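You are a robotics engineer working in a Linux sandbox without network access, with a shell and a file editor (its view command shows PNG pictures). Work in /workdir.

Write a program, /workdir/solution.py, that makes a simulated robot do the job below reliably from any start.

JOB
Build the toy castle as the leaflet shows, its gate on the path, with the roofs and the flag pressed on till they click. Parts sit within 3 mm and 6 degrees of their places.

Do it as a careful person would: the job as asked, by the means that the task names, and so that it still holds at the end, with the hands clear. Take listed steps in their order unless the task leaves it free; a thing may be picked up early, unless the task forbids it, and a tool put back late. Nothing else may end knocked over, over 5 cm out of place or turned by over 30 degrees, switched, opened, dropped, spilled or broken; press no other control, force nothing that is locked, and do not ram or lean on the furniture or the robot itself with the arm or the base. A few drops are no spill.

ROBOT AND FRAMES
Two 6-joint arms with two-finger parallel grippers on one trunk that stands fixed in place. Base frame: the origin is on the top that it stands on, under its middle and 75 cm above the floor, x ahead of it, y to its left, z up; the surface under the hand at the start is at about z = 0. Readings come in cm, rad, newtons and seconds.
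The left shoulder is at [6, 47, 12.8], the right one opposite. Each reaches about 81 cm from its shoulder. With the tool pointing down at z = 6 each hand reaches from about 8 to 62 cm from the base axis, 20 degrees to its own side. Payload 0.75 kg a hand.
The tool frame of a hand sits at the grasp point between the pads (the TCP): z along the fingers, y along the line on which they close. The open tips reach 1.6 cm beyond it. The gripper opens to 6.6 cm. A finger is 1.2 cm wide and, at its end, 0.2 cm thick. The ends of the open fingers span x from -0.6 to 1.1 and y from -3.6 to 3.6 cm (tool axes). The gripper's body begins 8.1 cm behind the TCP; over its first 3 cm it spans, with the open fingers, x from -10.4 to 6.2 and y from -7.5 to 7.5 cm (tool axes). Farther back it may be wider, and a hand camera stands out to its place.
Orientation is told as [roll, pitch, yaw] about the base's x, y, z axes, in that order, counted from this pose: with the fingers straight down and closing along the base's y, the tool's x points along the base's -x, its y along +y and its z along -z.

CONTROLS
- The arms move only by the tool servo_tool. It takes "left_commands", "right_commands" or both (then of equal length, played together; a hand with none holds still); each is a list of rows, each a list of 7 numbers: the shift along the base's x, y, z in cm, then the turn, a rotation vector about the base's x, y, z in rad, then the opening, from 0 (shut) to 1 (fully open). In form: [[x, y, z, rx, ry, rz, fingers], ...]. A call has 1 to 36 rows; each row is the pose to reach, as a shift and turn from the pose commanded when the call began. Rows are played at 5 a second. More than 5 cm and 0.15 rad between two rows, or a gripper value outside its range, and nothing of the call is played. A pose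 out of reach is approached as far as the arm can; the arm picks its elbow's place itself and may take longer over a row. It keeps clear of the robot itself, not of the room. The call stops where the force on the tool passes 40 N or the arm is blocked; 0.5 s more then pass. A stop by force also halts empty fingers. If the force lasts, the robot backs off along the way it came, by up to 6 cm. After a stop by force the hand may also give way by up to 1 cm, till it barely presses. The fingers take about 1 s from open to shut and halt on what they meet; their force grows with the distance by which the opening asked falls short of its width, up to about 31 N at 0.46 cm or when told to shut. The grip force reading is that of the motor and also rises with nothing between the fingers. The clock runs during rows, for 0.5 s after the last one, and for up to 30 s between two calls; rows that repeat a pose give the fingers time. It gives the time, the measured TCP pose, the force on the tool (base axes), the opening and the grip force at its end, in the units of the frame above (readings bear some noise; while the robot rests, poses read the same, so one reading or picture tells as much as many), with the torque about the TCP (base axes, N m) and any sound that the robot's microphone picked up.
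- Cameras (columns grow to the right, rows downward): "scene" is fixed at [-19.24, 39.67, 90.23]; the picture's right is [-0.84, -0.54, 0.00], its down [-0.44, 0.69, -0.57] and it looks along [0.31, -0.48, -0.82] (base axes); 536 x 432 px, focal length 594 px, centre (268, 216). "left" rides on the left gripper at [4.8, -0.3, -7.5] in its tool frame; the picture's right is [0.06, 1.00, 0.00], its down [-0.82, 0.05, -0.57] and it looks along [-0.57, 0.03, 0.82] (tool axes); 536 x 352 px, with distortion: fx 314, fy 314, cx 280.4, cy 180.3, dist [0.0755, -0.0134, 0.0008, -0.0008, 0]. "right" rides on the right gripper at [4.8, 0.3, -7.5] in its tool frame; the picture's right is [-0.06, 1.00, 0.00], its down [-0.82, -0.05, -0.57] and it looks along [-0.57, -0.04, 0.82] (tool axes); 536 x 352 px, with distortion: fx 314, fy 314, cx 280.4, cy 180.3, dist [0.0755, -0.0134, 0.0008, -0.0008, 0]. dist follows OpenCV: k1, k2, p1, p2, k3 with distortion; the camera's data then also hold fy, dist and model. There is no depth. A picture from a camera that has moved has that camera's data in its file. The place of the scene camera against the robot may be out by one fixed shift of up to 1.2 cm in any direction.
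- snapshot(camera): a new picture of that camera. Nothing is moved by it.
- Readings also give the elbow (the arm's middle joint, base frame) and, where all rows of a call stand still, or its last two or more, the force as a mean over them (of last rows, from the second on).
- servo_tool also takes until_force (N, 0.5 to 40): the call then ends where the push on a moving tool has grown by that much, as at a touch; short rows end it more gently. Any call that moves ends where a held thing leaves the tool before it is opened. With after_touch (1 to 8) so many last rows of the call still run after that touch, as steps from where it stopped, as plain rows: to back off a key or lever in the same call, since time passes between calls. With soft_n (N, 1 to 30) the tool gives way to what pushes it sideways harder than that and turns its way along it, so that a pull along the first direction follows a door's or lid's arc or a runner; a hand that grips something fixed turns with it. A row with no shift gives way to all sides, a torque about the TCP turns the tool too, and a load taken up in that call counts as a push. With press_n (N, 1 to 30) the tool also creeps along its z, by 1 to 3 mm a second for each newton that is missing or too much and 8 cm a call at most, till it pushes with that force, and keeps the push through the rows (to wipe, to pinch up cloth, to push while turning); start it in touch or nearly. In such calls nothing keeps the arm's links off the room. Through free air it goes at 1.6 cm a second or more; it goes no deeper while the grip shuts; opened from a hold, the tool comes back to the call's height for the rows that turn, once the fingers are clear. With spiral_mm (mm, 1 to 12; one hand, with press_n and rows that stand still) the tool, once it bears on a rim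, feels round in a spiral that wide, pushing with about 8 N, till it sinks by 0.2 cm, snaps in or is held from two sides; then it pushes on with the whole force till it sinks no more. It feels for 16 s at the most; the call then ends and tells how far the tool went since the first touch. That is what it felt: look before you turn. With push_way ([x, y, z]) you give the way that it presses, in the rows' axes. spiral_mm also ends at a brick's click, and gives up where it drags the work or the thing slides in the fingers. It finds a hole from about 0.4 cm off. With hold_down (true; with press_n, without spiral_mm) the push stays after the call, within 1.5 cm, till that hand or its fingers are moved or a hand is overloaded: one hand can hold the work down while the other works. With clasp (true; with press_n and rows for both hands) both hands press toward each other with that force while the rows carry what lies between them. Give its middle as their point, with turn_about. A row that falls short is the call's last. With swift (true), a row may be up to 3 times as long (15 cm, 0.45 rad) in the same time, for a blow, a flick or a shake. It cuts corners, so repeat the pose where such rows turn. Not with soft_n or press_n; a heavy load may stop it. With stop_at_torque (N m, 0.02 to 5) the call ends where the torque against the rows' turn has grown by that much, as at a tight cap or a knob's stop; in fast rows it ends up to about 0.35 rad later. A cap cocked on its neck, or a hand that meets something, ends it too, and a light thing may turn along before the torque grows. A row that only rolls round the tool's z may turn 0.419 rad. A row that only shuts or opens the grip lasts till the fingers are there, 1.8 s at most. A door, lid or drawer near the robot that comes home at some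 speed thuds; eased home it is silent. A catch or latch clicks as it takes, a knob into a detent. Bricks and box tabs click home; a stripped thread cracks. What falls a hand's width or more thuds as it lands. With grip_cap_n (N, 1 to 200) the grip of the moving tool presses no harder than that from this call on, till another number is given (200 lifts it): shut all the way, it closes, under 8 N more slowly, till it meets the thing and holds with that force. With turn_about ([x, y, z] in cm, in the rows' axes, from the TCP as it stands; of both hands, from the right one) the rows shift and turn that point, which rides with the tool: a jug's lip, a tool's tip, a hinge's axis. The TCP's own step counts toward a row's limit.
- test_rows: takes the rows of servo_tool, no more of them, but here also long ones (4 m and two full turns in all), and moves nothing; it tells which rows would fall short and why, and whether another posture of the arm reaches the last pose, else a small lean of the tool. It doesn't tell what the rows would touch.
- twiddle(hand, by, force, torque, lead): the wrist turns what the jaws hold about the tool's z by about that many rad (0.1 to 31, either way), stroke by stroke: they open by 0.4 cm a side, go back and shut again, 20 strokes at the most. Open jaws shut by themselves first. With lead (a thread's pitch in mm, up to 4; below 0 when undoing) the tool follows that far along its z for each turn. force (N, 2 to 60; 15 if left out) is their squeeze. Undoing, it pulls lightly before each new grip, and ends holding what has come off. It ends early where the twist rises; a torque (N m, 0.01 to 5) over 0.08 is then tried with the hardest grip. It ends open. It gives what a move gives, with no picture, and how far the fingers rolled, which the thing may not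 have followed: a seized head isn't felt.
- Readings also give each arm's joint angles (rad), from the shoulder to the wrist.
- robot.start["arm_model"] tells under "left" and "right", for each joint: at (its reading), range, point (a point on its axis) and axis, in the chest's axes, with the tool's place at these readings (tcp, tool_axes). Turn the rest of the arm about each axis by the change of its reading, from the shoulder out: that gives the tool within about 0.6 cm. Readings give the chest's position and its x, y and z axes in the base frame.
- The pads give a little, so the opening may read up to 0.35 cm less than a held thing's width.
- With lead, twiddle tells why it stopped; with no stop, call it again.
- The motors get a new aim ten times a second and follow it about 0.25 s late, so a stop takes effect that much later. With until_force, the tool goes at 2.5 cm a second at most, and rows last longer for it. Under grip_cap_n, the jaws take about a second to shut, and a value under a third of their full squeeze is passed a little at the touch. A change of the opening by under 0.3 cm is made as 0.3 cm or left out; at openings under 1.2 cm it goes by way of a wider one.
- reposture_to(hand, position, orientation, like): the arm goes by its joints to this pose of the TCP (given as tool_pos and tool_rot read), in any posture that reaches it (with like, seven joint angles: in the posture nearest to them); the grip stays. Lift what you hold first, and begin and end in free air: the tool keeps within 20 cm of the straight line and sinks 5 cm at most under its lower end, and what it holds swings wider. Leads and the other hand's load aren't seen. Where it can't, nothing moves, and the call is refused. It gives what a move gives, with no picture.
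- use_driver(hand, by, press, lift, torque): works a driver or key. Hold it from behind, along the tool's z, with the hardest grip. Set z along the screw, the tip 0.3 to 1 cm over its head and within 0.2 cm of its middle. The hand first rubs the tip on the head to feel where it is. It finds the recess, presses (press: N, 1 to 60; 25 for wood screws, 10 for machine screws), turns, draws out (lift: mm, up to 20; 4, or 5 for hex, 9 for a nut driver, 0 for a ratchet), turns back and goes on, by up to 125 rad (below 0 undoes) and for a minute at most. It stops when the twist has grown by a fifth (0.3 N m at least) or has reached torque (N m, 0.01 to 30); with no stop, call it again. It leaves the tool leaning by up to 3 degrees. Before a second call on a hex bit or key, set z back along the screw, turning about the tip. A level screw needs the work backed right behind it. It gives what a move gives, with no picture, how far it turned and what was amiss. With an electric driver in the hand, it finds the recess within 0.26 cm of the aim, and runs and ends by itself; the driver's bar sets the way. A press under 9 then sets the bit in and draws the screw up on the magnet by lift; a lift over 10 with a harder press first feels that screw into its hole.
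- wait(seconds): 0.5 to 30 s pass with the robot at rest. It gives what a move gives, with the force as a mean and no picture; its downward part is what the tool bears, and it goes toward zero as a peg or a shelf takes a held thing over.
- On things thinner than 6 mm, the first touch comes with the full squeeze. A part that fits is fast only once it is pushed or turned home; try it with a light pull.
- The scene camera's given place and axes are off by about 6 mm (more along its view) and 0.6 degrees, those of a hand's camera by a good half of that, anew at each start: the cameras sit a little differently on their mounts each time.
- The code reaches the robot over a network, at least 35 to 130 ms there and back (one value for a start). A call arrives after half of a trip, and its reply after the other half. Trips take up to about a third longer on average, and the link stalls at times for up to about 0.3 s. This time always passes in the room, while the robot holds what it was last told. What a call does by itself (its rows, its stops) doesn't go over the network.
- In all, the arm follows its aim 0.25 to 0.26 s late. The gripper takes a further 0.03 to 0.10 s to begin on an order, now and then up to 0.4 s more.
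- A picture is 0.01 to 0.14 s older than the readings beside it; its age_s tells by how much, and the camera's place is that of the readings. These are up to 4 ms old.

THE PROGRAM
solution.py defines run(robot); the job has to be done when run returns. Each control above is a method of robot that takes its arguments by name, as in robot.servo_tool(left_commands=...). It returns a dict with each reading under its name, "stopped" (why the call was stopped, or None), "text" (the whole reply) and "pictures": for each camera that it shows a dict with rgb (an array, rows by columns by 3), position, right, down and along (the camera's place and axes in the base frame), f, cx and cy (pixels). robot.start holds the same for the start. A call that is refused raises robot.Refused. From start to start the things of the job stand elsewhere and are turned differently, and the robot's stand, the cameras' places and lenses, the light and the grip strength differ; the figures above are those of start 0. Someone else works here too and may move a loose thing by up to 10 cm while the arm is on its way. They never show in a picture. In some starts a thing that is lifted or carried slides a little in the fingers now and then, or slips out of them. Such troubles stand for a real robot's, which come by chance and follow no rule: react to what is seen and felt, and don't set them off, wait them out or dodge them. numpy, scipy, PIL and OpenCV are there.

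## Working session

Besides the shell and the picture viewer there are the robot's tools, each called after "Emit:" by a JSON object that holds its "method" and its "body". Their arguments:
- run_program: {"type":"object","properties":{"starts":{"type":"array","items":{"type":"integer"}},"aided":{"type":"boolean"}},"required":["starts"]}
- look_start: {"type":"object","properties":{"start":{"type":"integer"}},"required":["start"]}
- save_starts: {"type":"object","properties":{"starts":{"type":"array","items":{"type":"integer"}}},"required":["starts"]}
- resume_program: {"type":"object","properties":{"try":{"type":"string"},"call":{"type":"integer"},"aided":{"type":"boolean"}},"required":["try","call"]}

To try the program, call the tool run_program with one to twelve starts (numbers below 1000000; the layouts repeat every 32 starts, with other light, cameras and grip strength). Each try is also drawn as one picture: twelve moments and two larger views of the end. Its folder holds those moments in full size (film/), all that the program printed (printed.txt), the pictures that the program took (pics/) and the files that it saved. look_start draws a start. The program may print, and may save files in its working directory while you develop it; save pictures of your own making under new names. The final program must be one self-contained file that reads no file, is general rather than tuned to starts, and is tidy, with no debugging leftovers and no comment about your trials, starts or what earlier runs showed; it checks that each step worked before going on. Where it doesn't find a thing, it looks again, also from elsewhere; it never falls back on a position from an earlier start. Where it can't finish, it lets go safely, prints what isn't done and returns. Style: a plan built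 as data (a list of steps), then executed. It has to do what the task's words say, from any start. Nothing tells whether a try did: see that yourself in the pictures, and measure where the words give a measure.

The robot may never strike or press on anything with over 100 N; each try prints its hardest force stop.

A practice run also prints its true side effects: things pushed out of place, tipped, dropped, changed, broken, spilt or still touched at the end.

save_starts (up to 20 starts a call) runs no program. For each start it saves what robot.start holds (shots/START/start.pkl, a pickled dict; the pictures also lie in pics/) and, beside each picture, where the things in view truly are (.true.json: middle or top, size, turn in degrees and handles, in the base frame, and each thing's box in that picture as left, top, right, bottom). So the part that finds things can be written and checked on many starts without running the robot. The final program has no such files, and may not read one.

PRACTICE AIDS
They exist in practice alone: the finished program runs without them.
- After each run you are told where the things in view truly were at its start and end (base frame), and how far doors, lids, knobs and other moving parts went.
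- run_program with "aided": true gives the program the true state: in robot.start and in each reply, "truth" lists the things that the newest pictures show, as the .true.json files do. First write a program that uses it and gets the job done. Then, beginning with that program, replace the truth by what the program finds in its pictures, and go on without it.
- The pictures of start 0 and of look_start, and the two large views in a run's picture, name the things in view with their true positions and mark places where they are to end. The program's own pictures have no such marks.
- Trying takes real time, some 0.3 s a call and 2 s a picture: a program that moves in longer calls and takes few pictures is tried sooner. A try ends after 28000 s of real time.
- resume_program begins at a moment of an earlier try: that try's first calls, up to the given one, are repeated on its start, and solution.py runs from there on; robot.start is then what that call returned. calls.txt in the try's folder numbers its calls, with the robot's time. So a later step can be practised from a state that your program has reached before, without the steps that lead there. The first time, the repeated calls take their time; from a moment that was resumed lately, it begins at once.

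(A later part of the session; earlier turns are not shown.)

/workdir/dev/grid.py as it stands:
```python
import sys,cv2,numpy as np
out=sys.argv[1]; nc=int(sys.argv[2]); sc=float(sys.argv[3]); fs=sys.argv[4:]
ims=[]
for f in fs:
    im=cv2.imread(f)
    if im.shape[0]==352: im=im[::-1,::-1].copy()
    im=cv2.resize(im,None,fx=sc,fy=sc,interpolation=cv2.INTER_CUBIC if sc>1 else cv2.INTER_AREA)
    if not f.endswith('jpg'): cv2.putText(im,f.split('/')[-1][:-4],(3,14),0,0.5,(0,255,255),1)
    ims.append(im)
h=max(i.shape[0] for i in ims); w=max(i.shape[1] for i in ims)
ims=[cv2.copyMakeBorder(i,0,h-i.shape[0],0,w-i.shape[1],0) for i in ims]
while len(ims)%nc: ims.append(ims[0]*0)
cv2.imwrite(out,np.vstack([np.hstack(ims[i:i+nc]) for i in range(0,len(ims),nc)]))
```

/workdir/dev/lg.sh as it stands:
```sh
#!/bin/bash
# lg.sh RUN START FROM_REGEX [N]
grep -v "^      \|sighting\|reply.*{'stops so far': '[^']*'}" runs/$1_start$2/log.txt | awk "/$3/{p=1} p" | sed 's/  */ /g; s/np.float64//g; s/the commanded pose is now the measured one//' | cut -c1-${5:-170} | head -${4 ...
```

Emit:
{"method": "run_program", "body": {"starts": [97,105,74,76,78,79,80,81]}}

```text
start 97: the program ran to its end; ended at 1072 s after 845 calls; force stops 0; side effects: none; picture: runs/026_start97/film.png
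truly, at the start (base frame, cm): castle base middle [26.4, -2.9, 0.7], turned -87.0 degrees; short tower middle [42.5, 12.3, 3.9], turned 165.0 degrees; short tower middle [31.9, 29.5, 3.9], turned -112.0 degrees; tall tower middle [29.1, 21.7, 5.2], turned -69.0 degrees; castle wall middle [25.3, -29.5, 3.6], turned -90.0 degrees; castle wall middle [30.3, -29.5, 3.6], turned -90.0 degrees; gate wall middle [8.2, -30.6, 2.9], turned -39.0 degrees; portcullis middle [34.2, -39.9, 4.6], turned -90.0 degrees; tower roof middle [11.2, 7.6, 2.5], turned -91.0 degrees; tower roof middle [23.5, 30.4, 2.5], turned -102.0 degrees; tower roof middle [46.5, 37.6, 2.5], turned -72.0 degrees; toy flag middle [42.3, -41.2, 0.4], turned -99.0 degrees; leaflet middle [59.6, -12.2, 13.3], turned -89.0 degrees; slotted board middle [30.3, -33.4, 1.2], turned -90.0 degrees
truly, at the end (base frame, cm): castle base middle [26.5, -3.1, 0.7], turned -87.0 degrees; short tower middle [20.5, 3.0, 4.4], turned -57.0 degrees; short tower middle [21.3, -10.0, 4.4], turned 63.0 degrees; tall tower middle [32.1, -2.8, 5.7], turned -176.0 degrees; castle wall middle [26.3, 0.1, 4.0], turned 153.0 degrees; castle wall middle [26.7, -6.4, 4.0], turned 33.0 degrees; gate wall middle [21.0, -3.5, 4.2], turned 93.0 degrees; portcullis middle [21.0, -3.5, 5.0], turned 93.0 degrees; tower roof middle [20.5, 3.0, 10.2], turned 3.0 degrees; tower roof middle [21.3, -10.0, 10.2], turned 122.0 degrees; tower roof middle [32.1, -2.8, 12.8], turned 125.0 degrees; toy flag middle [31.0, -2.9, 17.2], turned -176.0 degrees; slotted board middle [30.4, -33.4, 1.2], turned -95.0 degrees

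start 105: the program ran to its end; ended at 1184 s after 896 calls; force stops 0; side effects: none; picture: runs/026_start105/film.png
truly, at the start (base frame, cm): castle base middle [29.9, -3.0, 0.7], turned -116.0 degrees; short tower middle [19.4, 43.9, 3.9], turned -80.0 degrees; short tower middle [11.8, 30.6, 3.9], turned 41.0 degrees; tall tower middle [56.1, 21.3, 5.2], turned -23.0 degrees; castle wall middle [21.9, -28.2, 3.6], turned -85.0 degrees; castle wall middle [26.9, -27.8, 3.6], turned -85.0 degrees; gate wall middle [22.3, -47.2, 0.9], turned -112.0 degrees; portcullis middle [31.6, -37.8, 4.6], turned -85.0 degrees; tower roof middle [28.4, 26.7, 2.5], turned 102.0 degrees; tower roof middle [8.1, 13.1, 2.5], turned -98.0 degrees; tower roof middle [37.9, 25.6, 2.5], turned 37.0 degrees; toy flag middle [46.3, -36.1, 0.4], turned -79.0 degrees; slotted board middle [27.2, -31.6, 1.2], turned -85.0 degrees; leaflet middle [58.9, -8.5, 13.3], turned -86.0 degrees
truly, at the end (base frame, cm): castle base middle [29.9, -3.0, 0.7], turned -115.0 degrees; short tower middle [22.0, -6.6, 4.4], turned 36.0 degrees; short tower middle [27.5, 5.3, 4.4], turned -85.0 degrees; tall tower middle [35.0, -5.4, 5.7], turned 154.0 degrees; castle wall middle [31.3, -0.1, 4.0], turned 125.0 degrees; castle wall middle [28.6, -5.9, 4.0], turned 5.0 degrees; gate wall middle [24.8, -0.6, 4.2], turned 65.0 degrees; portcullis middle [24.8, -0.7, 5.0], turned -115.0 degrees; tower roof middle [22.0, -6.6, 10.2], turned 36.0 degrees; tower roof middle [27.5, 5.3, 10.2], turned -86.0 degrees; tower roof middle [35.0, -5.4, 12.8], turned -86.0 degrees; toy flag middle [34.0, -4.9, 17.2], turned 155.0 degrees; slotted board middle [26.9, -31.8, 1.2], turned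 -85.0 degrees

start 74: the program ran to its end; ended at 962 s after 741 calls; force stops 0; side effects: none; picture: runs/026_start74/film.png
truly, at the start (base frame, cm): castle base middle [29.2, -5.7, 0.7], turned -172.0 degrees; short tower middle [52.2, 28.0, 3.9], turned 47.0 degrees; short tower middle [15.5, 19.0, 3.9], turned 24.0 degrees; tall tower middle [31.8, 27.3, 5.2], turned 66.0 degrees; castle wall middle [20.9, -31.5, 3.6], turned -78.0 degrees; castle wall middle [25.8, -30.4, 3.6], turned -78.0 degrees; gate wall middle [31.1, -49.0, 2.9], turned 110.0 degrees; portcullis middle [31.8, -39.8, 4.6], turned -78.0 degrees; tower roof middle [14.3, 27.9, 2.5], turned 53.0 degrees; tower roof middle [24.3, 44.3, 2.5], turned 34.0 degrees; tower roof middle [21.6, 10.0, 2.5], turned -6.0 degrees; toy flag middle [41.6, -26.0, 0.4], turned 74.0 degrees; leaflet middle [56.5, -3.9, 13.3], turned -94.0 degrees; slotted board middle [26.7, -34.2, 1.2], turned -78.0 degrees
truly, at the end (base frame, cm): castle base middle [29.3, -6.1, 0.7], turned -172.0 degrees; short tower middle [22.1, -1.5, 4.4], turned -22.0 degrees; short tower middle [35.0, 0.3, 4.4], turned -141.0 degrees; tall tower middle [30.1, -11.7, 5.7], turned 99.0 degrees; castle wall middle [32.5, -5.7, 4.0], turned -112.0 degrees; castle wall middle [26.1, -6.6, 4.0], turned -52.0 degrees; gate wall middle [28.5, -0.7, 4.2], turned -172.0 degrees; portcullis middle [28.5, -0.7, 5.0], turned -172.0 degrees; tower roof middle [22.1, -1.5, 10.2], turned 98.0 degrees; tower roof middle [35.0, 0.3, 10.2], turned -141.0 degrees; tower roof middle [30.1, -11.7, 12.8], turned -141.0 degrees; toy flag middle [30.0, -10.6, 17.2], turned 99.0 degrees; slotted board middle [26.2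, -34.4, 1.2], turned -78.0 degrees

start 76: the program ran to its end; ended at 1112 s after 852 calls; force stops 0; side effects: none; picture: runs/026_start76/film.png
truly, at the start (base frame, cm): castle base middle [31.2, -6.1, 0.7], turned -103.0 degrees; short tower middle [9.5, 3.1, 3.9], turned 150.0 degrees; short tower middle [29.1, 33.1, 3.9], turned 177.0 degrees; tall tower middle [19.0, 30.7, 5.2], turned 78.0 degrees; castle wall middle [27.8, -29.7, 3.6], turned -94.0 degrees; castle wall middle [32.8, -30.1, 3.6], turned -94.0 degrees; gate wall middle [48.6, -43.2, 2.9], turned -92.0 degrees; portcullis middle [36.0, -40.7, 4.6], turned -94.0 degrees; tower roof middle [22.7, 12.6, 2.5], turned 176.0 degrees; tower roof middle [38.6, 15.7, 2.5], turned -146.0 degrees; tower roof middle [12.0, 20.3, 2.5], turned -92.0 degrees; toy flag middle [11.7, -34.8, 0.4], turned -51.0 degrees; slotted board middle [32.6, -33.9, 1.2], turned -94.0 degrees; leaflet middle [56.7, -13.0, 13.3], turned -95.0 degrees
truly, at the end (base frame, cm): castle base middle [31.4, -6.2, 0.7], turned -103.0 degrees; short tower middle [24.4, -11.2, 4.4], turned 47.0 degrees; short tower middle [27.3, 1.4, 4.4], turned -73.0 degrees; tall tower middle [36.9, -7.5, 5.7], turned 168.0 degrees; castle wall middle [32.1, -3.0, 4.0], turned 137.0 degrees; castle wall middle [30.7, -9.4, 4.0], turned 16.0 degrees; gate wall middle [25.9, -4.9, 4.2], turned -103.0 degrees; portcullis middle [26.0, -4.9, 5.0], turned -103.0 degrees; tower roof middle [27.3, 1.4, 10.2], turned 47.0 degrees; tower roof middle [24.4, -11.2, 10.2], turned -73.0 degrees; tower roof middle [36.9, -7.5, 12.8], turned -12.0 degrees; toy flag middle [35.7, -7.2, 17.2], turned 166.0 degrees; slotted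 board middle [32.4, -34.0, 1.2], turned -94.0 degrees

start 78: the program ran to its end; ended at 883 s after 717 calls; force stops 0; side effects: none; picture: runs/026_start78/film.png
truly, at the start (base frame, cm): castle base middle [25.2, 0.0, 0.7], turned -107.0 degrees; short tower middle [28.1, 27.1, 3.9], turned -87.0 degrees; short tower middle [39.8, 43.4, 3.9], turned 46.0 degrees; tall tower middle [53.3, 34.2, 5.2], turned 141.0 degrees; castle wall middle [23.6, -30.3, 3.6], turned -58.0 degrees; castle wall middle [27.8, -27.7, 3.6], turned -58.0 degrees; portcullis middle [36.6, -34.4, 4.6], turned -58.0 degrees; tower roof middle [54.2, 22.8, 2.5], turned 47.0 degrees; tower roof middle [37.5, 29.9, 2.5], turned 13.0 degrees; tower roof middle [23.3, 35.3, 2.5], turned -113.0 degrees; toy flag middle [35.1, -20.4, 0.8], turned 93.0 degrees; leaflet middle [56.0, -14.3, 13.3], turned -83.0 degrees; slotted board middle [29.9, -31.0, 1.2], turned -58.0 degrees
truly, at the end (base frame, cm): castle base middle [25.2, -0.4, 0.7], turned -107.0 degrees; short tower middle [21.7, 7.5, 4.4], turned -77.0 degrees; short tower middle [17.9, -5.0, 4.4], turned 43.0 degrees; tall tower middle [30.5, -2.0, 5.7], turned 163.0 degrees; castle wall middle [26.1, 2.7, 4.0], turned 133.0 degrees; castle wall middle [24.1, -3.5, 4.0], turned 13.0 degrees; gate wall middle [19.8, 1.3, 4.2], turned -107.0 degrees; portcullis middle [19.8, 1.2, 5.0], turned -107.0 degrees; tower roof middle [17.9, -5.0, 10.2], turned -136.0 degrees; tower roof middle [21.7, 7.5, 10.2], turned -77.0 degrees; tower roof middle [30.5, -2.0, 12.8], turned -76.0 degrees; toy flag middle [29.4, -1.6, 17.2], turned 163.0 degrees; slotted board middle [29.4, -31.3, 1.2], turned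 -58.0 degrees

start 79: the program ran to its end; ended at 1026 s after 788 calls; force stops 0; side effects: none; picture: runs/026_start79/film.png
truly, at the start (base frame, cm): castle base middle [25.2, -0.9, 0.7], turned -19.0 degrees; short tower middle [36.7, 17.4, 3.9], turned 54.0 degrees; short tower middle [21.9, 17.8, 3.9], turned 32.0 degrees; tall tower middle [46.0, 30.4, 5.2], turned -54.0 degrees; castle wall middle [22.9, -21.4, 3.6], turned -111.0 degrees; castle wall middle [27.6, -23.2, 3.6], turned -111.0 degrees; gate wall middle [46.3, -33.5, 2.9], turned 138.0 degrees; portcullis middle [27.5, -34.3, 4.6], turned -111.0 degrees; tower roof middle [28.7, 53.1, 2.5], turned -170.0 degrees; tower roof middle [6.2, 19.5, 2.5], turned 63.0 degrees; tower roof middle [54.4, 29.8, 2.5], turned 70.0 degrees; toy flag middle [20.6, -34.8, 1.3], turned -157.0 degrees; leaflet middle [52.5, -4.7, 13.3], turned -94.0 degrees; slotted board middle [26.2, -26.8, 1.2], turned -111.0 degrees
truly, at the end (base frame, cm): castle base middle [25.2, -0.9, 0.7], turned -19.0 degrees; short tower middle [30.9, -13.7, 3.0], turned -140.0 degrees; short tower middle [17.2, -4.1, 4.4], turned 11.0 degrees; tall tower middle [27.1, 4.4, 5.7], turned -109.0 degrees; castle wall middle [22.1, 0.2, 4.0], turned -139.0 degrees; castle wall middle [28.2, -2.7, 4.0], turned 97.0 degrees; gate wall middle [23.2, -6.3, 4.2], turned 160.0 degrees; portcullis middle [23.3, -6.3, 5.0], turned 161.0 degrees; tower roof middle [36.2, -9.9, 1.4], turned 54.0 degrees; tower roof middle [17.2, -4.1, 10.2], turned 131.0 degrees; tower roof middle [54.4, 29.8, 2.5], turned 70.0 degrees; toy flag middle [20.4, -34.8, 1.3], turned -157.0 degrees; slotted board middle [26.0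, -26.8, 1.2], turned -111.0 degrees

start 80: the program ran to its end; ended at 1012 s after 783 calls; force stops 0; side effects: none; picture: runs/026_start80/film.png
truly, at the start (base frame, cm): castle base middle [27.2, 2.3, 0.7], turned -95.0 degrees; short tower middle [36.1, 21.3, 3.9], turned -39.0 degrees; short tower middle [35.7, 45.5, 3.9], turned 45.0 degrees; tall tower middle [34.5, 31.9, 5.2], turned 151.0 degrees; castle wall middle [24.4, -17.9, 3.6], turned -89.0 degrees; castle wall middle [29.4, -17.9, 3.6], turned -89.0 degrees; gate wall middle [5.2, -10.0, 2.9], turned 85.0 degrees; portcullis middle [33.3, -28.2, 4.6], turned -89.0 degrees; tower roof middle [20.4, 28.3, 2.5], turned -105.0 degrees; tower roof middle [20.2, 47.0, 2.5], turned 50.0 degrees; toy flag middle [48.2, -28.6, 0.4], turned 60.0 degrees; slotted board middle [29.4, -21.8, 1.2], turned -89.0 degrees
truly, at the end (base frame, cm): castle base middle [27.1, 2.2, 0.7], turned -95.0 degrees; short tower middle [20.9, -3.8, 4.4], turned 55.0 degrees; short tower middle [22.0, 9.2, 4.4], turned -64.0 degrees; tall tower middle [32.7, 1.8, 5.7], turned 175.0 degrees; castle wall middle [26.8, -1.0, 4.0], turned 25.0 degrees; castle wall middle [27.3, 5.5, 4.0], turned 145.0 degrees; gate wall middle [21.4, 2.8, 4.2], turned 85.0 degrees; portcullis middle [21.4, 2.8, 5.0], turned 85.0 degrees; tower roof middle [22.0, 9.2, 10.2], turned -64.0 degrees; tower roof middle [20.9, -3.8, 10.2], turned -125.0 degrees; tower roof middle [32.7, 1.8, 12.8], turned -124.0 degrees; toy flag middle [31.5, 1.9, 17.2], turned 175.0 degrees; slotted board middle [29.1, -21.9, 1.2], turned -90.0 degrees

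start 81: the program ran to its end; ended at 661 s after 387 calls; force stops 0; side effects: none; picture: runs/026_start81/film.png
truly, at the start (base frame, cm): castle base middle [25.7, -5.8, 0.7], turned -119.0 degrees; short tower middle [38.1, 35.1, 3.9], turned -62.0 degrees; short tower middle [28.9, 30.4, 3.9], turned 141.0 degrees; tall tower middle [35.2, 21.1, 5.2], turned 159.0 degrees; castle wall middle [25.3, -29.5, 3.6], turned -90.0 degrees; castle wall middle [30.3, -29.5, 3.6], turned -90.0 degrees; gate wall middle [15.4, -25.4, 2.9], turned -51.0 degrees; portcullis middle [34.2, -39.9, 4.6], turned -90.0 degrees; tower roof middle [7.6, 13.3, 2.5], turned -154.0 degrees; tower roof middle [21.2, 12.8, 2.5], turned -22.0 degrees; tower roof middle [35.5, 13.0, 2.5], turned 175.0 degrees; toy flag middle [48.7, -46.8, 0.4], turned -58.0 degrees; leaflet middle [55.8, -12.6, 13.3], turned -93.0 degrees; slotted board middle [30.3, -33.4, 1.2], turned -90.0 degrees
truly, at the end (base frame, cm): castle base middle [25.7, -5.8, 0.7], turned -119.0 degrees; short tower middle [45.4, 17.3, 2.2], turned 52.0 degrees; short tower middle [24.0, 2.6, 4.4], turned -89.0 degrees; tall tower middle [30.6, -8.6, 5.7], turned 151.0 degrees; castle wall middle [25.3, -29.5, 3.6], turned -90.0 degrees; castle wall middle [30.3, -29.5, 3.6], turned -90.0 degrees; gate wall middle [15.4, -25.4, 2.9], turned -51.0 degrees; portcullis middle [34.2, -39.9, 4.6], turned -90.0 degrees; tower roof middle [7.6, 13.3, 2.5], turned -154.0 degrees; tower roof middle [21.2, 12.8, 2.5], turned -22.0 degrees; tower roof middle [35.5, 13.0, 2.5], turned 175.0 degrees; toy flag middle [48.7, -46.8, 0.4], turned -58.0 degrees; slotted board middle [30.3, -33.4, 1.2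], turned -90.0 degrees
```

```bash
cd /workdir && for s in 97 105 74 76 78 80; do echo "== $s"; grep -n "Setback\|blocked\|Looking\|CRASH\|Not done\|castle is\|clearing\|put down" runs/026_start$s/log.txt | cut -c1-110 | head -14; done; dev/lg.sh 026 81 "SAVED 2" 42 150
```

```text
== 97
34:===== clearing dark roof left 1.3277975157463588 6.2207007385131465
48:  put down [  41.5     1.5     0.      0.     -0.   -158.27]
363:   blocked at 2.18
365:Setback: the gate and its place are not seen as expected
660:The castle is built.
== 105
79:Setback: the left arm was stopped: left hand out of reach, approached as far as the arm can
84:Setback: the short tower is turned otherwise than it seemed
89:Setback: the short tower is turned otherwise than it seemed
577:   blocked at 0.55
669:The castle is built.
== 74
560:The castle is built.
== 76
141:  put down [ 38.5  -17.5    0.    -0.     0.    79.74]
149:Setback: the short tower has to be gripped anew, squarely
464:Setback: the dark roof is not where it was
661:The castle is built.
== 78
561:The castle is built.
== 80
330:   blocked at 5.68
463:Setback: the dark roof is not where it was
603:The castle is built.
SAVED 2 t 316.3 cpu 47 things 14
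===== left tower pick left 0.4 [ -0.45 0. 6.91 178.46 -0. 23.49]
 [8] t322 spot 0.83 0.83 [-0.01 0.03 -0.16 0.22 -0.08 0.12]
 [9] t325 spot 0.81 0.83 [ 0.04 -0.03 0.05 -0.08 -0.18 0.29]
 gripped 4.28 4.4 [ 0.03 0.01 -0.03 0.32 -0.16 -0.01] 32.0
 put 0.4 0.0
 [10] t348 watch [0.89 0.91 0.91] [ 0.06 -0.3 -0.51 0.32 -1.71 0.37]
 sunk -0.03 False
 [12] t371 seated left tower 0.91 0.1 [ 0.02 -0.01 0.1 0.07 -0.15 0.03]
SAVED 3 t 371.2 cpu 51 things 14
===== right tower pick left 9.7 [-0.79 -0.11 2.45 -6.29 89.84 6.28]
 [14] t384 spot 0.75 0.8 [ 0.11 0.13 -0.03 0.06 -0.24 -0.37]
Setback: the short tower is turned otherwise than it seemed
 stand base 0.87 [-0.1 -0.33 -0. 0. -0.01 0.3 ]
 note [42. 29.] 0.83 lead 2 short tower [ 39.27 26.62 2.09 -15.82 94.9 60.13] views 5
SAVED 4 t 410.2 cpu 61 things 14
===== right tower pick left 9.8 [ -0.79 0.11 1.95 123.15 -8.66 123.15]
 [15] t418 spot 0.76 0.7 [-0.02 -0.11 0.1 -0.06 0.13 0.73]
Setback: the short tower is turned otherwise than it seemed
Looking from elsewhere: the left arm cannot make way
Looking from elsewhere: no free way for the left arm
Looking from elsewhere: no free way for the left arm
Looking from elsewhere: no free way for the left arm
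Looking from elsewhere: no free way for the left arm
 note [41. 28.] 0.62 lead 3 short tower [ 38.85 26. 2.22 39.5 102.82 103.33] views 5
SAVED 5 t 421.1 cpu 73 things 14
===== right tower pick left 10.0 [ 0.3 0.74 2.45 85.16 57.41 -85.13]
 [16] t439 spot 0.64 0.72 [ 0.11 -0.26 0.71 -0.69 0.38 -0.97]
Setback: the short tower is turned otherwise than it seemed
 stand base 0.68 [-0.01 0.27 -0.02 0. 0.03 -1.74]
 note [42. 30.] 0.82 lead 2 short tower [ 39.29 26.61 2.01 -16.95 93.61 59.42] views 5
SAVED 6 t 464.6 cpu 84 things 14
===== right tower pick left 9.7 [-0.83 0.12 2.23 5.16 74.87 -6.88]
 [17] t472 spot 0.71 0.67 [ 0.35 -0.11 0.12 -0.41 -0.36 1.73]
Setback: the short tower is turned otherwise than it seemed
 note [42. 29.] 0.82 lead 1 short tower [ 39.3 26.64 2. -15.88 94.06 60.89] views 5
SAVED 7 t 488.2 cpu 95 things 14
===== right tower pick left 10.0 [ -0.7 0.1 1.75 105.59 -7.27 137.6 ]
 [18] t498 spot 0.79 0.77 [ 0.12 -0.11 -0.03 0.48 -0.38 0.6 ]
 [19] t501 spot 0.67 0.72 [-0.08 -0.02 0.09 -0.04 0.3 0.07]
 gripped 4.32 4.4 [ 0.04 -0.09 0.05 -0.27 0.37 -0.34] 31.8
 put down [ 41.7 4.72 2.2 96.35 21.94 -72.47]
```

```bash
cd /workdir && dev/lg.sh 026 79 "=====.*roof pick" 90 150 | grep -v "^ p " | head -60
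```

```text
===== left roof pick left 3.3 [ 0.48 -0.84 1.67 -76.37 -132.27 -20.46]
 [52] t738 spot 0.66 0.74 [-0.09 0.01 0.06 -0.04 0.2 0.2 ]
 [53] t742 spot 0.62 0.72 [-0.02 0.03 0.06 0.12 0.03 -0.13]
 gripped 5.12 5.2 [ 0.02 0.01 0.05 -0.34 0.01 -0.33] 31.0
 put 1.6 0.0
 [54] t764 watch [0.6 0.7 0.66] [ 0.08 0.15 -0.02 -1.17 -0.75 1.42]
 sunk 0.28 False
 reply left 785.7 {'heard': 'snap'}
SAVED 8 t 789.5 cpu 75 things 14
===== right roof pick left 2.0 [ 0.97 -0. 1.67 -0. -150. -0. ]
 [56] t800 spot 0.55 0.68 [-0.03 -0.02 -0.06 0.16 -0.03 0.14]
 [57] t804 spot 0.66 0.74 [ 0.05 0.01 0.01 0.05 -0.22 -0.06]
 gripped 5.12 5.2 [ 0.03 0.02 0.19 -0.04 0.69 -0.28] 30.4
 put 0.7 0.0
 [58] t836 watch [0.54 0.65 0.26] [-0.06 0.25 0.05 0.37 0.11 -0.77]
Setback: the right roof and its place are not seen as expected
 stand base 0.65 [-0.24 -0.02 0.01 0.06 -0.04 0.37]
 stand board 0.83 [ 0.01 -0.07 -0.02 0.01 -0.01 -0.43]
SAVED 9 t 848.5 cpu 79 things 14
 put 0.5 0.0
 [60] t852 watch [0.55 0.66 0.15] [ 0.14 0.02 -0.07 -0.77 -0.66 1.16]
Setback: the right roof and its place are not seen as expected
 stand base 0.64 [-0.15 -0.07 0.08 0.01 -0.04 0.2 ]
 stand board 0.87 [-0.01 0.04 0.04 -0.02 0.04 0.07]
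SAVED 10 t 863.4 cpu 83 things 14
 put 0.6 0.0
 [62] t872 watch [0.65 0.63 0.1 ] [ 0.12 0.13 0.17 -0.14 0.29 -0.06]
Setback: the right roof and its place are not seen as expected
 stand base 0.61 [-0.2 -0.05 0.02 0.05 -0.06 0.07]
 stand board 0.88 [ 0.03 0.01 -0.04 -0. -0.03 -0.01]
SAVED 11 t 885.0 cpu 86 things 14
 put 0.6 0.0
 [64] t892 watch [0.58 0.64 0.18] [ 0.13 0.1 0. -0.37 -0.53 0.58]
Setback: the right roof and its place are not seen as expected
 put down [17.5 11.5 0. -0. -0. 69.83]
Looking from elsewhere: the right arm cannot make way
Looking from elsewhere: the right arm cannot make way
 stand base 0.79 [-0.27 -0.22 -0.02 -0.06 -0. 0.52]
SAVED 12 t 914.9 cpu 92 things 14
===== right roof pick left 1.9 [ 0.97 -0. 1.67 -0. -150. -0. ]
 [66] t926 spot 0.57 0.69 [ 0.63 0.12 0. 0.33 -0.23 -9.65]
 [67] t929 spot 0.61 0.72 [-0.06 0.04 0.07 -0.1 0.41 -0.06]
 gripped 5.12 5.2 [ 0.05 -0.02 0.01 -0.59 -0.18 -0.19] 30.7
 put 0.5 0.0
 [68] t947 watch [0.52 0.64 0.21] [ 0.15 0.25 -0.04 0.24 0.64 1.43]
Setback: the right roof and its place are not seen as expected
 stand base 0.64 [-0.18 -0.03 0.05 0.08 -0.06 0.05]
 stand board 0.9 [-0.03 -0.05 -0. -0.03 0.01 0.02]
SAVED 13 t 957.2 cpu 96 things 14
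 put 0.7 0.0
 [70] t962 watch [0.6 0.64 0.11] [ 0.11 0.15 0.11 -0.59 0.65 -0.39]
Setback: the right roof and its place are not seen as expected
 stand base 0.64 [-0.13 -0.07 0.06 0.06 -0.1 -0.13]
 stand board 0.89 [ 0.02 0.06 0.01 -0.01 0.01 0.13]
SAVED 14 t 970.7 cpu 99 things 14
 put 0.8 0.0
 [72] t975 watch [0.58 0.66 0.16] [ 0.07 0.17 -0.01 0.18 -0.52 -0.11]
Setback: the right roof and its place are not seen as expected
 stand base 0.66 [-0.13 -0.1 0.06 0.02 -0.04 0.16]
 stand board 0.91 [-0.03 -0.07 -0.05 0.03 -0.01 -0.11]
```

```bash
cd /workdir && dev/lg.sh 026 79 "SAVED 0" 200 130 | grep "=====\|seated\|watch\|gripped\|sunk" | head -22; rm -f view/a.png; python3 dev/grid.py view/a.png 4 0.75 runs/026_start79/im05{8,9}.jpg runs/026_start79/im06{0,2}.jpg runs/026_start81/im01{4,5,6,8}.jpg
```

```text
===== tall tower pick left 0.1 [ -0.25 0. 9.6 180. -0. 0. ]
 gripped 4.32 4.4 [-0.04 0.06 0.07 -0.13 -0.15 -0.25] 30.9
 [2] t226 watch [0.67 0.92 0.92] [-0.09 0.15 0.4 0.36 1.63 0.25]
 [4] t231 watch [0.84 0.88 0.88] [ 0.18 0.01 -0.1 0.51 -1.78 -0.07]
 sunk 0.09 False
 [6] t250 seated tall tower 0.86 0.08 [-0. -0.05 0.05 0.14 -0.16 0.22]
===== left tower pick left 1.6 [ 0.45 -0. 6.91 -0. -165. -0. ]
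 gripped 4.29 4.4 [ 0.01 0.08 0.1 -0.24 -0.29 -0.29] 30.9
 [10] t279 watch [0.8 0.9 0.9] [-0.32 0.2 -0.42 -0.06 1.56 -0.7 ]
 sunk 0.09 False
 [12] t297 seated left tower 0.85 0.04 [-0.02 0.02 0.03 0.07 -0.08 0.22]
===== right tower pick left 2.0 [ 0.45 -0. 6.91 -0. -165. -0. ]
 gripped 4.29 4.4 [ 0.06 0.05 0.02 -0.15 -0.17 -0.48] 30.3
 [16] t333 watch [0.87 0.89 0.89] [-0.26 0.03 0.08 -0.7 1.14 -0.34]
 sunk 0.03 False
 [18] t349 seated right tower 0.85 0.03 [-0. 0.03 0.01 0.08 -0.16 0.42]
===== left wall pick right 0.9 [ -0.25 0. 4.5 180. 0. 0. ]
 gripped 0.48 0.6 [ 0.02 -0.02 -0.05 -0.12 -0.02 -0.1 ] 31.6
 [22] t392 watch [0.88 0.9 0.91] [ 0.29 0.4 0.08 0.95 -1.23 0.07]
 sunk -0.05 False
 [24] t441 seated left wall 0.89 0.1 [-0.07 0.11 0.03 1.32 -0.15 0.29]
===== right wall pick right 0.2 [ -0.45 0. 4.41 178.46 0. 23.49]
```

View /workdir/view/a.png

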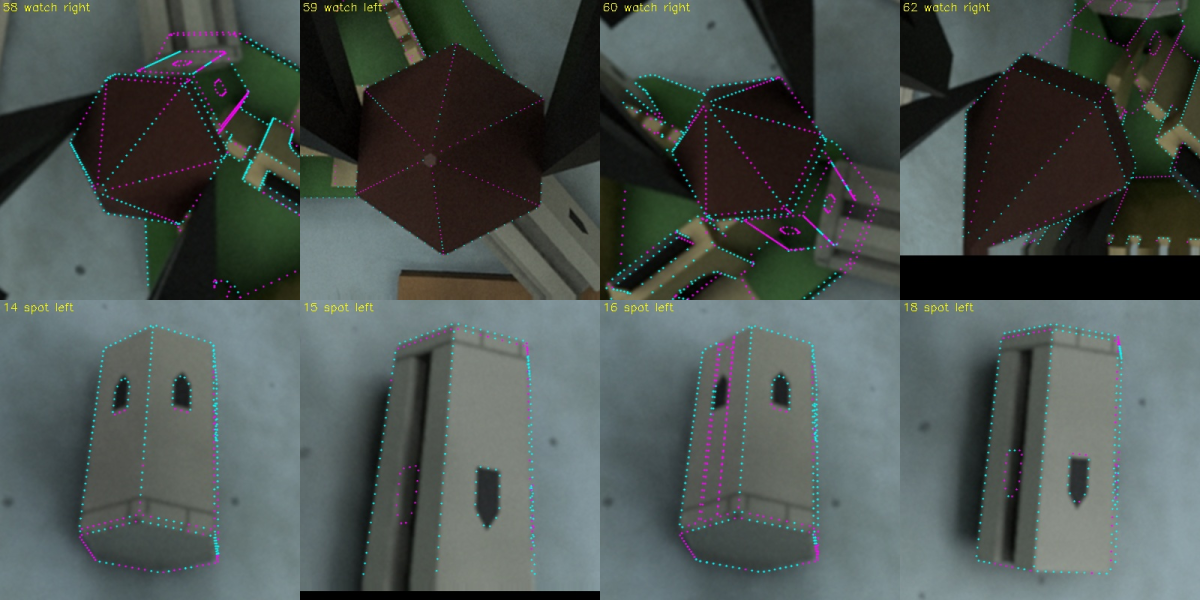

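```bash
cd /workdir && dev/lg.sh 026 79 "SAVED 5" 22 130 | grep -v "^ p "; dev/lg.sh 026 81 "SAVED 0" 24 170; rm -f view/a.png; python3 dev/grid.py view/a.png 4 0.75 runs/026_start79/im04{2,3,6,7,8,9}.jpg runs/026_start79/im05{4,5}.jpg
```

```text
SAVED 5 t 577.8 cpu 64 things 14
===== gate pick right 0.2 [ -0.45 0. 5.51 178.46 0. 23.49]
 [38] t588 spot 0.92 0.77 [ 0.01 0.14 0.05 0.69 -0.03 -0.08]
 [39] t592 spot 0.87 0.85 [ 0.03 0.03 -0. 0.5 -0.09 -0.05]
 gripped 1.5 1.6 [-0.01 -0.01 0.02 -0.13 0.21 -0.11] 30.3
 put 0.1 0.0
 [40] t611 watch [0.89 0.68 0.45] [-0.27 -0.01 -0.82 -0.67 1.31 0.45]
 put 0.1 0.0
 [42] t619 watch [0.89 0.66 0.5 ] [-0.01 -0.06 0.04 -0.03 0.06 -0.11]
 sunk 0.03 False
 [44] t658 seated gate 0.9 0.09 [-0.06 0.02 0.05 -0.25 -0.04 0.16]
SAVED 6 t 658.3 cpu 69 things 14
===== portcullis pick right 1.8 [ -0.25 0. 7.6 180. 0. 0. ]
 [46] t670 spot 0.76 0.8 [-0. 0. 0.07 0.3 -0.11 0.46]
 [47] t673 spot 0.75 0.79 [ 0.1 -0.01 0.14 0.23 0.09 -1.32]
 gripped 0.22 0.3 [ 0.04 0.01 -0.04 -0.23 0.17 -0.39] 31.0
 put 1.7 0.0
 [48] t696 watch [0.84 0.73 0.89] [ 0.05 0.11 -0.07 -0.13 -0.44 -0.45]
 sunk 0.05 False
 [50] t730 seated portcullis 0.66 0.1 [-0.07 0.03 0.09 0.46 0.53 0.53]
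SAVED 7 t 730.2 cpu 72 things 14
===== left roof pick left 3.3 [ 0.48 -0.84 1.67 -76.37 -132.27 -20.46]
SAVED 0 t 187.7 cpu 33 things 14
===== tall tower pick left 1.4 [ 0.09 -0.16 9.62 -139.3 80.43 37.33]
 [0] t199 spot 0.94 0.84 [-0.09 0.06 -0.16 0.19 0.44 -0.3 ]
 [1] t202 spot 0.86 0.82 [ 0. -0.09 0.02 -0.1 -0.05 -0.08]
 gripped 4.3 4.4 [-0.04 0.09 -0.03 0.28 -0.05 0.15] 31.5
 put 0.5 0.0
 [2] t228 watch [0.84 0.89 0.89] [ 0.11 0.02 0.1 -0.42 -0.49 0.06]
 sunk 0.05 False
 [4] t250 seated tall tower 0.88 0.1 [-0.01 -0.01 0.1 -0.15 0.15 0.45]
SAVED 1 t 249.9 cpu 38 things 14
===== left tower pick left 0.3 [ -0.45 0. 6.91 178.46 -0. 23.49]
 [6] t265 spot 0.79 0.8 [-0.07 -0.11 -0.15 0.06 0.2 -0.27]
 [7] t268 spot 0.85 0.85 [ 0.06 -0.03 -0.01 -0.13 -0.32 0.07]
 gripped 4.28 4.4 [-0.06 0.01 0.01 0.26 -0.05 0.32] 32.2
 put 0.2 0.0
 reply left 287.4 {'stopped in row 5 (left hand)': 'the held thing left the tool; '}
Setback: the left arm was stopped: stopped in row 5 (left hand): the held thing left the tool; 
 stand base 0.88 [ 0.27 -0.44 0. 0. 0.01 0.83]
 note [42. 30.] 0.83 lead 2 short tower [ 39.24 26.62 2.15 -57.13 69.99 14.45] views 5
SAVED 2 t 316.3 cpu 47 things 14
===== left tower pick left 0.4 [ -0.45 0. 6.91 178.46 -0. 23.49]
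 [8] t322 spot 0.83 0.83 [-0.01 0.03 -0.16 0.22 -0.08 0.12]
 [9] t325 spot 0.81 0.83 [ 0.04 -0.03 0.05 -0.08 -0.18 0.29]
 gripped 4.28 4.4 [ 0.03 0.01 -0.03 0.32 -0.16 -0.01] 32.0
```

View /workdir/view/a.png

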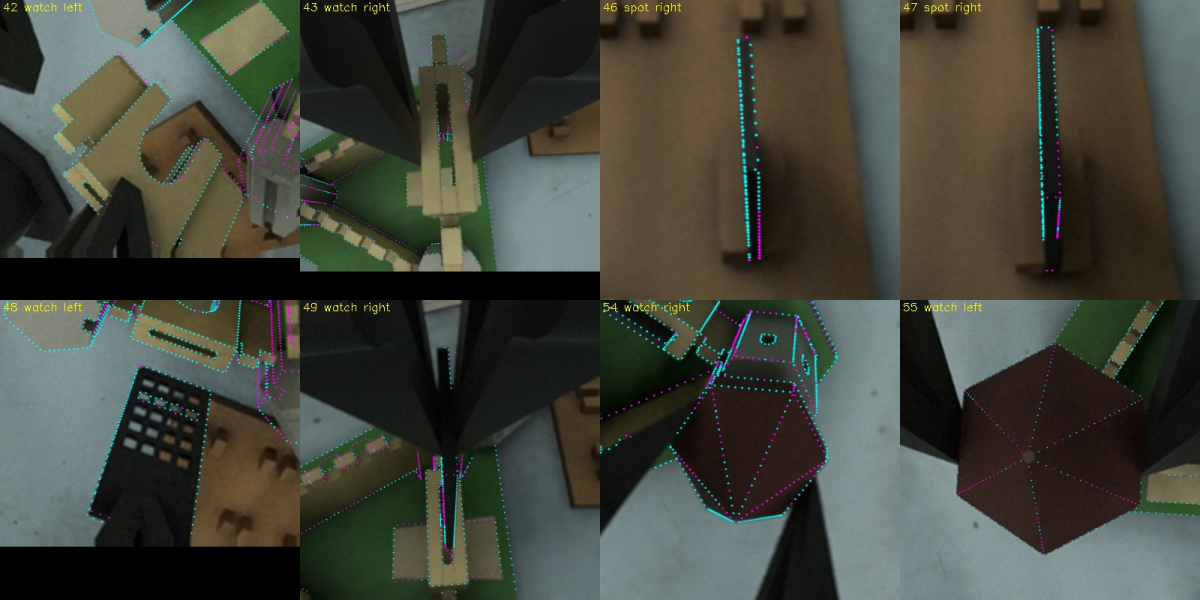

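```bash
cd /workdir && awk '/SAVED 4/{p=1} /SAVED 5/{p=0} p' runs/026_start79/log.txt | sed 's/  */ /g' | cut -c1-110 | awk '/put /{p=1} p' | head -90; rm -f view/a.png; python3 dev/grid.py view/a.png 4 0.75 runs/026_start79/im0{28,29,30,31,32,33,36,37}.jpg
```

```text
 put 0.1 0.0
 [28] t478 watch [0.56 0.89 0.94] [ 1.1 0.49 0.15 1.7 -0.88 0.23]
 put 0.7 0.0
 [30] t484 watch [0.54 0.87 0.92] [-0.42 -0.18 0.01 -0.7 1.18 0.16]
 0.8 -1.2 z 2.3 b 0.6 P 0.2/ 0.2 [-4. 5. 1.]
 0.3 0.2 z 2.6 b 2.5 P 1.2/ 0.2 [-0. 3. 3.]
 1.2 1.0 z 2.1 b 4.7 P 1.3/ 0.2 [ 4. -0. 0.]
 -0.1 -1.2 z -4.1 b 2.4 P 0.0/ 0.2 [-2. 2. -1.]
 -0.6 -0.8 z 6.2 b 0.0 P -1.1/ 0.2 [-2. 2. 1.]
 -1.0 -0.6 z 6.5 b 0.5 P -2.8/ 0.2 [-1. 2. 1.]
 -1.0 -0.4 z 6.8 b 1.1 P -5.4/ 0.2 [-1. 2. 1.]
 -0.9 -0.3 z 7.5 b 3.2 P -3.9/ 0.2 [0. 1. 1.]
 -0.7 1.0 z 7.9 b 5.7 P -1.8/ 0.2 [ 4. -1. 2.]
 0.5 2.7 z 9.1 b 9.3 P 2.1/ 0.2 [13. -6. 3.]
 0.6 0.9 z 4.5 b 7.1 P 2.7/ 2.7 [10. -4. 2.]
 0.2 0.1 z 1.2 b 6.2 P 2.5/ 2.7 [ 8. -3. 2.]
 -0.4 -0.7 z -1.3 b 6.1 P 1.4/ 2.7 [ 7. -3. 2.]
 -0.2 -0.7 z -1.4 b 6.3 P 1.7/ 2.7 [ 8. -3. 2.]
 -0.1 -0.7 z -1.3 b 6.6 P -1.5/ 2.7 [ 8. -3. 2.]
 -0.0 -0.6 z -1.1 b 7.0 P -1.6/ 2.7 [ 8. -3. 2.]
 1.6 1.5 z 13.8 b 5.1 P 1.8/ 2.7 [18. -9. 0.]
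 0.6 1.1 z 10.8 b 8.3 P 2.9/ 2.9 [17. -6. -1.]
 0.6 1.2 z 10.4 b11.5 P 4.0/ 2.9 [17. -6. -2.]
 0.2 -0.4 z 7.5 b12.3 P 4.3/ 4.3 [ 5. -4. -4.]
 -0.7 -1.2 z 3.2 b11.6 P 3.6/ 4.3 [-2. 0. -3.]
 -0.1 -0.1 z -1.1 b10.9 P 3.8/ 4.3 [-4. 1. -4.]
 0.2 0.4 z 7.6 b 0.0 P 5.0/ 5.0 [-4. 2. -6.]
 0.2 0.5 z 6.4 b 0.0 P 3.9/ 5.0 [-6. 2. -6.]
 0.5 0.5 z 4.9 b 0.0 P 7.3/ 7.3 [-4. 1. -6.]
 0.5 0.5 z 4.8 b 0.1 P 7.5/ 7.3 [-3. 1. -6.]
 0.1 0.9 z 3.9 b 0.0 P 9.3/ 9.3 [-2. -0. -5.]
 -0.3 0.6 z 2.5 b 0.0 P 9.8/ 9.8 [-2. 1. -5.]
 -0.7 0.7 z 1.2 b 0.0 P 9.7/ 9.8 [ 1. 1. -2.]
 -0.8 0.4 z 1.0 b 0.1 P 8.1/ 9.8 [-0. 2. -1.]
 -0.8 0.4 z 1.0 b 0.2 P 9.0/ 9.8 [-0. 1. 0.]
 -0.9 0.2 z 1.0 b 0.5 P 6.8/ 9.8 [-0. 2. -0.]
 -0.7 -0.1 z 0.7 b 1.5 P 7.9/ 9.8 [-0. 2. 1.]
 -0.6 -0.1 z 0.4 b 1.5 P 9.6/ 9.8 [1. 2. 2.]
 -0.5 -0.3 z 0.3 b 1.6 P 8.0/ 9.8 [0. 2. 3.]
 -0.2 1.0 z 60.4 b 3.9 P 11.1/11.1 [ 8. 0. -2.]
 0.2 1.9 z 56.0 b 6.4 P 11.9/11.9 [17. -3. 1.]
 0.4 0.8 z 50.0 b 7.6 P 9.2/11.9 [11. -4. 7.]
 0.8 -1.0 z 46.3 b 7.6 P 9.6/11.9 [ 1. -2. 5.]
 1.0 -2.0 z 41.4 b 6.3 P 10.0/11.9 [-8. 3. 4.]
 1.3 -3.2 z 30.2 b 2.3 P 3.9/11.9 [-22. 8. -3.]
 2.2 -2.3 z 23.3 b 1.9 P 5.2/11.9 [-12. -1. -3.]
 1.6 -0.7 z 16.1 b 1.3 P 5.0/11.9 [-7. -2. -6.]
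 0.7 0.2 z 10.1 b 1.6 P 7.1/11.9 [-5. -4. -7.]
 0.8 1.8 z 9.4 b 7.3 P 15.5/11.9 [ 6. -7. -11.]
 1.1 2.5 z 9.1 b10.6 P 15.7/11.9 [ 15. -10. -4.]
 0.8 2.8 z 8.8 b13.9 P 18.9/11.9 [ 19. -10. -3.]
 0.5 3.0 z 8.8 b17.6 P 21.1/11.9 [21. -7. -1.]
 -0.5 1.4 z 26.3 b 1.5 P 16.6/11.9 [15. -3. -0.]
 -0.1 -3.4 z 25.4 b 2.9 P 15.8/11.9 [-6. -2. 3.]
 0.4 -2.9 z 25.3 b 5.6 P 19.1/11.9 [-7. -2. 3.]
 sunk 1.03 False
 blocked at 1.03
 [32] t533 watch [0.88 0.74 0.59] [-8.34 0.09 2.53 0.09 28.46 -0.65]
 put 6.9 2.5
 [34] t540 watch [0.89 0.74 0.63] [-0.12 0.04 -0. 0.16 0.45 0.29]
 -1.5 1.1 z 3.5 b 0.0 P 4.8/ 4.8 [-2. 3. 3.]
 0.7 0.1 z 1.0 b 0.0 P 5.1/ 5.1 [-2. 2. 3.]
 1.1 -0.4 z -0.3 b 0.0 P 4.5/ 5.1 [-2. 2. 2.]
 1.6 -0.5 z 9.6 b 0.0 P 5.0/ 5.1 [-2. 2. -1.]
 1.5 0.1 z 8.4 b 0.0 P 3.6/ 5.1 [2. 1. 0.]
 0.5 -0.1 z 7.1 b 0.0 P 4.0/ 5.1 [0. 2. 1.]
 0.2 -0.6 z 5.8 b 0.0 P 3.0/ 5.1 [-1. 4. -2.]
 -0.1 -0.6 z 5.4 b 0.0 P 2.7/ 5.1 [-1. 5. -1.]
 -0.6 0.3 z 5.4 b 1.1 P 3.4/ 5.1 [ 0. 3. -1.]
 -0.8 0.5 z 5.3 b 1.3 P 3.4/ 5.1 [1. 3. 0.]
 -1.1 0.7 z 5.4 b 1.6 P 5.2/ 5.1 [3. 1. 4.]
 -1.0 0.5 z 4.1 b 0.6 P 3.0/ 5.1 [1. 3. 4.]
 0.4 -0.1 z 3.1 b 0.9 P 3.2/ 5.1 [1. 2. 4.]
 0.8 0.1 z 1.9 b 1.2 P 4.0/ 5.1 [2. 2. 5.]
 0.7 -0.0 z 1.5 b 1.0 P 4.3/ 5.1 [2. 2. 5.]
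 0.7 -0.3 z 1.2 b 0.9 P 3.7/ 5.1 [1. 3. 4.]
 0.5 -0.8 z -0.0 b 0.0 P 3.2/ 5.1 [-1. 4. 4.]
 0.7 -0.3 z 13.4 b 3.0 P 4.2/ 5.1 [ 3. -0. -1.]
 -0.0 -0.8 z 7.9 b 3.2 P 5.0/ 5.1 [ 3. 0. -2.]
 0.2 -0.4 z 2.2 b 3.1 P 5.1/ 5.1 [ 3. -1. 1.]
 0.1 -0.1 z -1.5 b 2.3 P 4.6/ 5.1 [ 2. -0. -1.]
 0.1 0.0 z 8.1 b 0.3 P 4.2/ 5.1 [ 2. 0. -2.]
 -0.3 0.1 z 6.1 b 0.0 P 4.0/ 5.1 [-0. 3. -2.]
 -0.0 0.5 z 5.2 b 0.3 P 3.6/ 5.1 [ 1. 3. -3.]
 -0.3 0.7 z 3.7 b 0.1 P 4.5/ 5.1 [ 3. 0. -3.]
 -0.4 0.4 z 3.1 b 0.0 P 4.7/ 5.1 [ 2. -1. -2.]
 -0.5 0.8 z 2.4 b 0.4 P 3.4/ 5.1 [ 3. -1. 1.]
 -0.5 0.4 z 1.5 b 0.0 P 4.9/ 5.1 [ 2. -1. 1.]
 0.3 -0.1 z 1.3 b 0.0 P 3.1/ 5.1 [ 2. -2. 2.]
 -0.3 -0.7 z 0.1 b 0.0 P 4.4/ 5.1 [ 1. -0. 2.]
```

View /workdir/view/a.png

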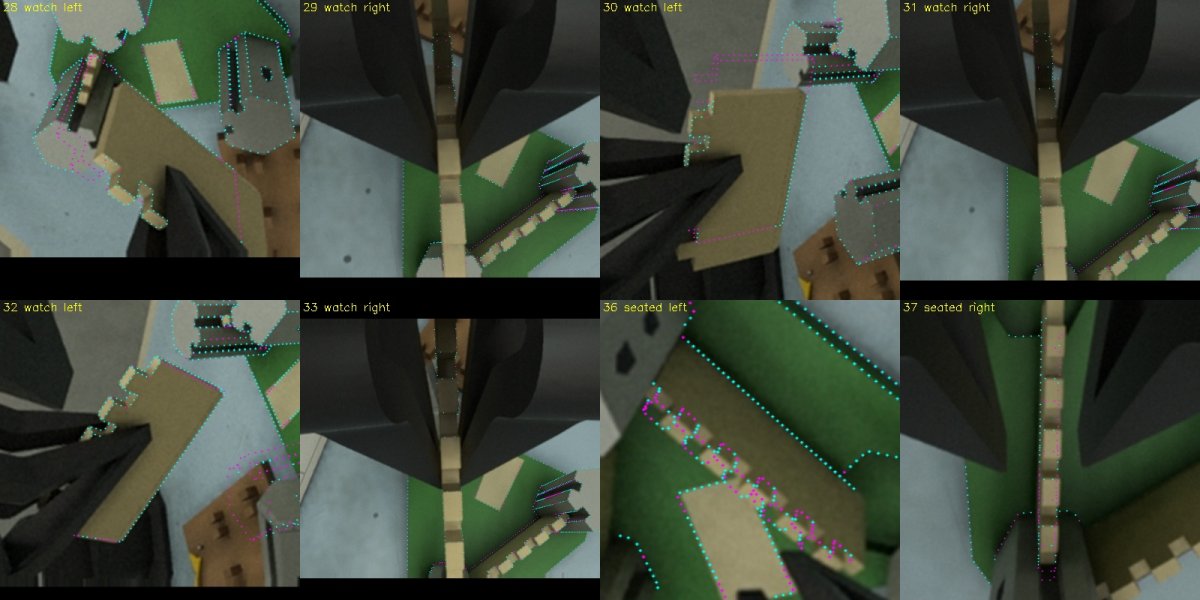

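```bash
cd /workdir && dev/lg.sh 026 81 "SAVED 7" 60 150 | tail -n +6; dev/lg.sh 026 105 "SAVED 1" 22 130 | tail -12; dev/lg.sh 026 97 "gate pick" 14 130
```

```text
 put down [ 41.7 4.72 2.2 96.35 21.94 -72.47]
Setback: the short tower has to be gripped anew, squarely
 stand base 0.85 [-0.14 -0.07 0.01 0.02 -0.01 1.34]
SAVED 8 t 547.7 cpu 101 things 14
===== right tower pick left 10.4 [ -0.68 0.2 1.75 101.49 -14.26 132.26]
 [20] t554 spot 0.77 0.81 [-0.12 -0.38 0.05 -0.35 0.52 0.55]
Setback: the short tower is turned otherwise than it seemed
 stand base 0.77 [ 0.01 0. -0.02 0.02 0.02 0.16]
 note [40. 2.] 0.90 lead 28 short tower [ 41.39 4.84 2.05 -33.07 -108.24 108.11] views 2
SAVED 9 t 561.5 cpu 106 things 14
===== right tower pick left 10.1 [ 0.3 -0.74 1.95 -52.83 -78.3 -52.8 ]
 [21] t568 spot 0.83 0.84 [ 0.1 -0.05 -0.01 0.15 -0.14 -0.68]
 [22] t571 spot 0.73 0.77 [-0.06 0.16 0.09 -0.19 0.25 -0.34]
 gripped 4.36 4.4 [-0.05 0.02 0.05 0.21 -0.17 -0.44] 31.6
 put down [ 48.54 15.06 2.2 -83.41 -39.98 39.98]
Setback: the short tower has to be gripped anew, squarely
 stand base 0.84 [ 0.07 -0.07 -0.01 -0.05 -0.03 0.17]
 stand board 0.78 [-0.38 -0.15 -0. 0.02 0.04 0.45]
SAVED 10 t 611.6 cpu 113 things 14
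===== right tower pick left 10.0 [ 0.3 -0.74 1.95 -52.82 -78.31 -52.82]
 [23] t618 spot 0.75 0.72 [ 0.23 0.19 -0.21 -0.25 -0.24 0.14]
Setback: the short tower is turned otherwise than it seemed
 stand base 0.72 [-0.29 -0.08 -0.03 -0.03 -0.01 -0.73]
 stand board 0.68 [-0.24 -0.11 -0.04 -0. 0.01 0.17]
 note [46. 18.] 0.80 lead 6 short tower [ 48.8 15.07 2.08 -102.11 69.28 122.93] views 5
SAVED 11 t 636.8 cpu 124 things 14
===== right tower pick left 10.5 [ -0.49 0.63 2.45 40.58 83.21 -40.59]
 [24] t644 spot 0.86 0.83 [ 0.03 -0.01 0.08 1.4 0.71 -0.08]
Setback: the short tower is turned otherwise than it seemed
Looking from elsewhere: no free way for the left arm
Looking from elsewhere: no free way for the left arm
Looking from elsewhere: no free way for the left arm
Looking from elsewhere: no free way for the left arm
Looking from elsewhere: no free way for the left arm
 note [46. 18.] 0.87 lead 6 short tower [ 48.73 15.09 2.22 -84.71 -40.42 39.03] views 5
Not done: right tower, left wall, right wall, gate, portcullis, left roof, right roof, red roof, flag
Setback: the short tower is turned otherwise than it seemed
 note [20. 44.] 0.89 lead 22 short tower [ 19.37 43.49 0.05 0.19 -0.06 -80.29] views 2
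SAVED 3 t 320.8 cpu 55 things 14
===== right tower pick left 1.9 [ 0.74 -0. 6.59 -0. -135. -0. ]
 [9] t326 spot 0.86 0.85 [-0.03 -0. -0. 0.1 -0.3 -0.12]
Setback: the short tower is turned otherwise than it seemed
 note [20. 42.] 0.90 lead 24 short tower [ 19.35 43.55 -0.07 0.41 -0.18 -80.89] views 4
SAVED 4 t 337.1 cpu 59 things 14
===== right tower pick left 2.0 [ 0.22 0.39 6.91 83.33 -144.33 10.97]
 [10] t343 spot 0.86 0.85 [ 0.12 -0. -0.09 -0.09 -0.63 0.49]
 [11] t346 spot 0.78 0.81 [-0.09 0.05 0.07 0.34 0.44 0.06]
 gripped 4.32 4.4 [ 0. -0.01 -0.03 -0.44 -0.06 -0.39] 33.0
===== gate pick right 2.5 [ -0.44 -0.09 5.51 -176.24 -16.96 -22.92]
 [32] t560 spot 0.91 0.87 [ 0.11 -0.13 0.05 -0.1 0.05 0.02]
 [33] t564 spot 0.84 0.85 [-0.02 -0.05 -0.07 -0.56 0.35 0.16]
 gripped 1.51 1.6 [ 0.03 -0. 0.05 -0.15 0.04 -0.22] 33.2
 put 0.7 0.0
 [34] t586 watch [0.9 0.85 0.85] [ 0.08 -0.27 0.12 -0.68 -0.1 1.16]
 sunk 2.18 False
 blocked at 2.18
 [36] t624 watch [0.36 0.81 0.88] [-7.13 0.28 2.05 0.93 30.55 -0.53]
Setback: the gate and its place are not seen as expected
 stand base 0.85 [-0.03 0.02 -0.01 -0.2 -0.07 -0. ]
 stand board 0.74 [ 0.07 -0.06 0.17 0.21 0.05 -0.12]
SAVED 6 t 636.9 cpu 59 things 14
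 put 0.8 0.0
```

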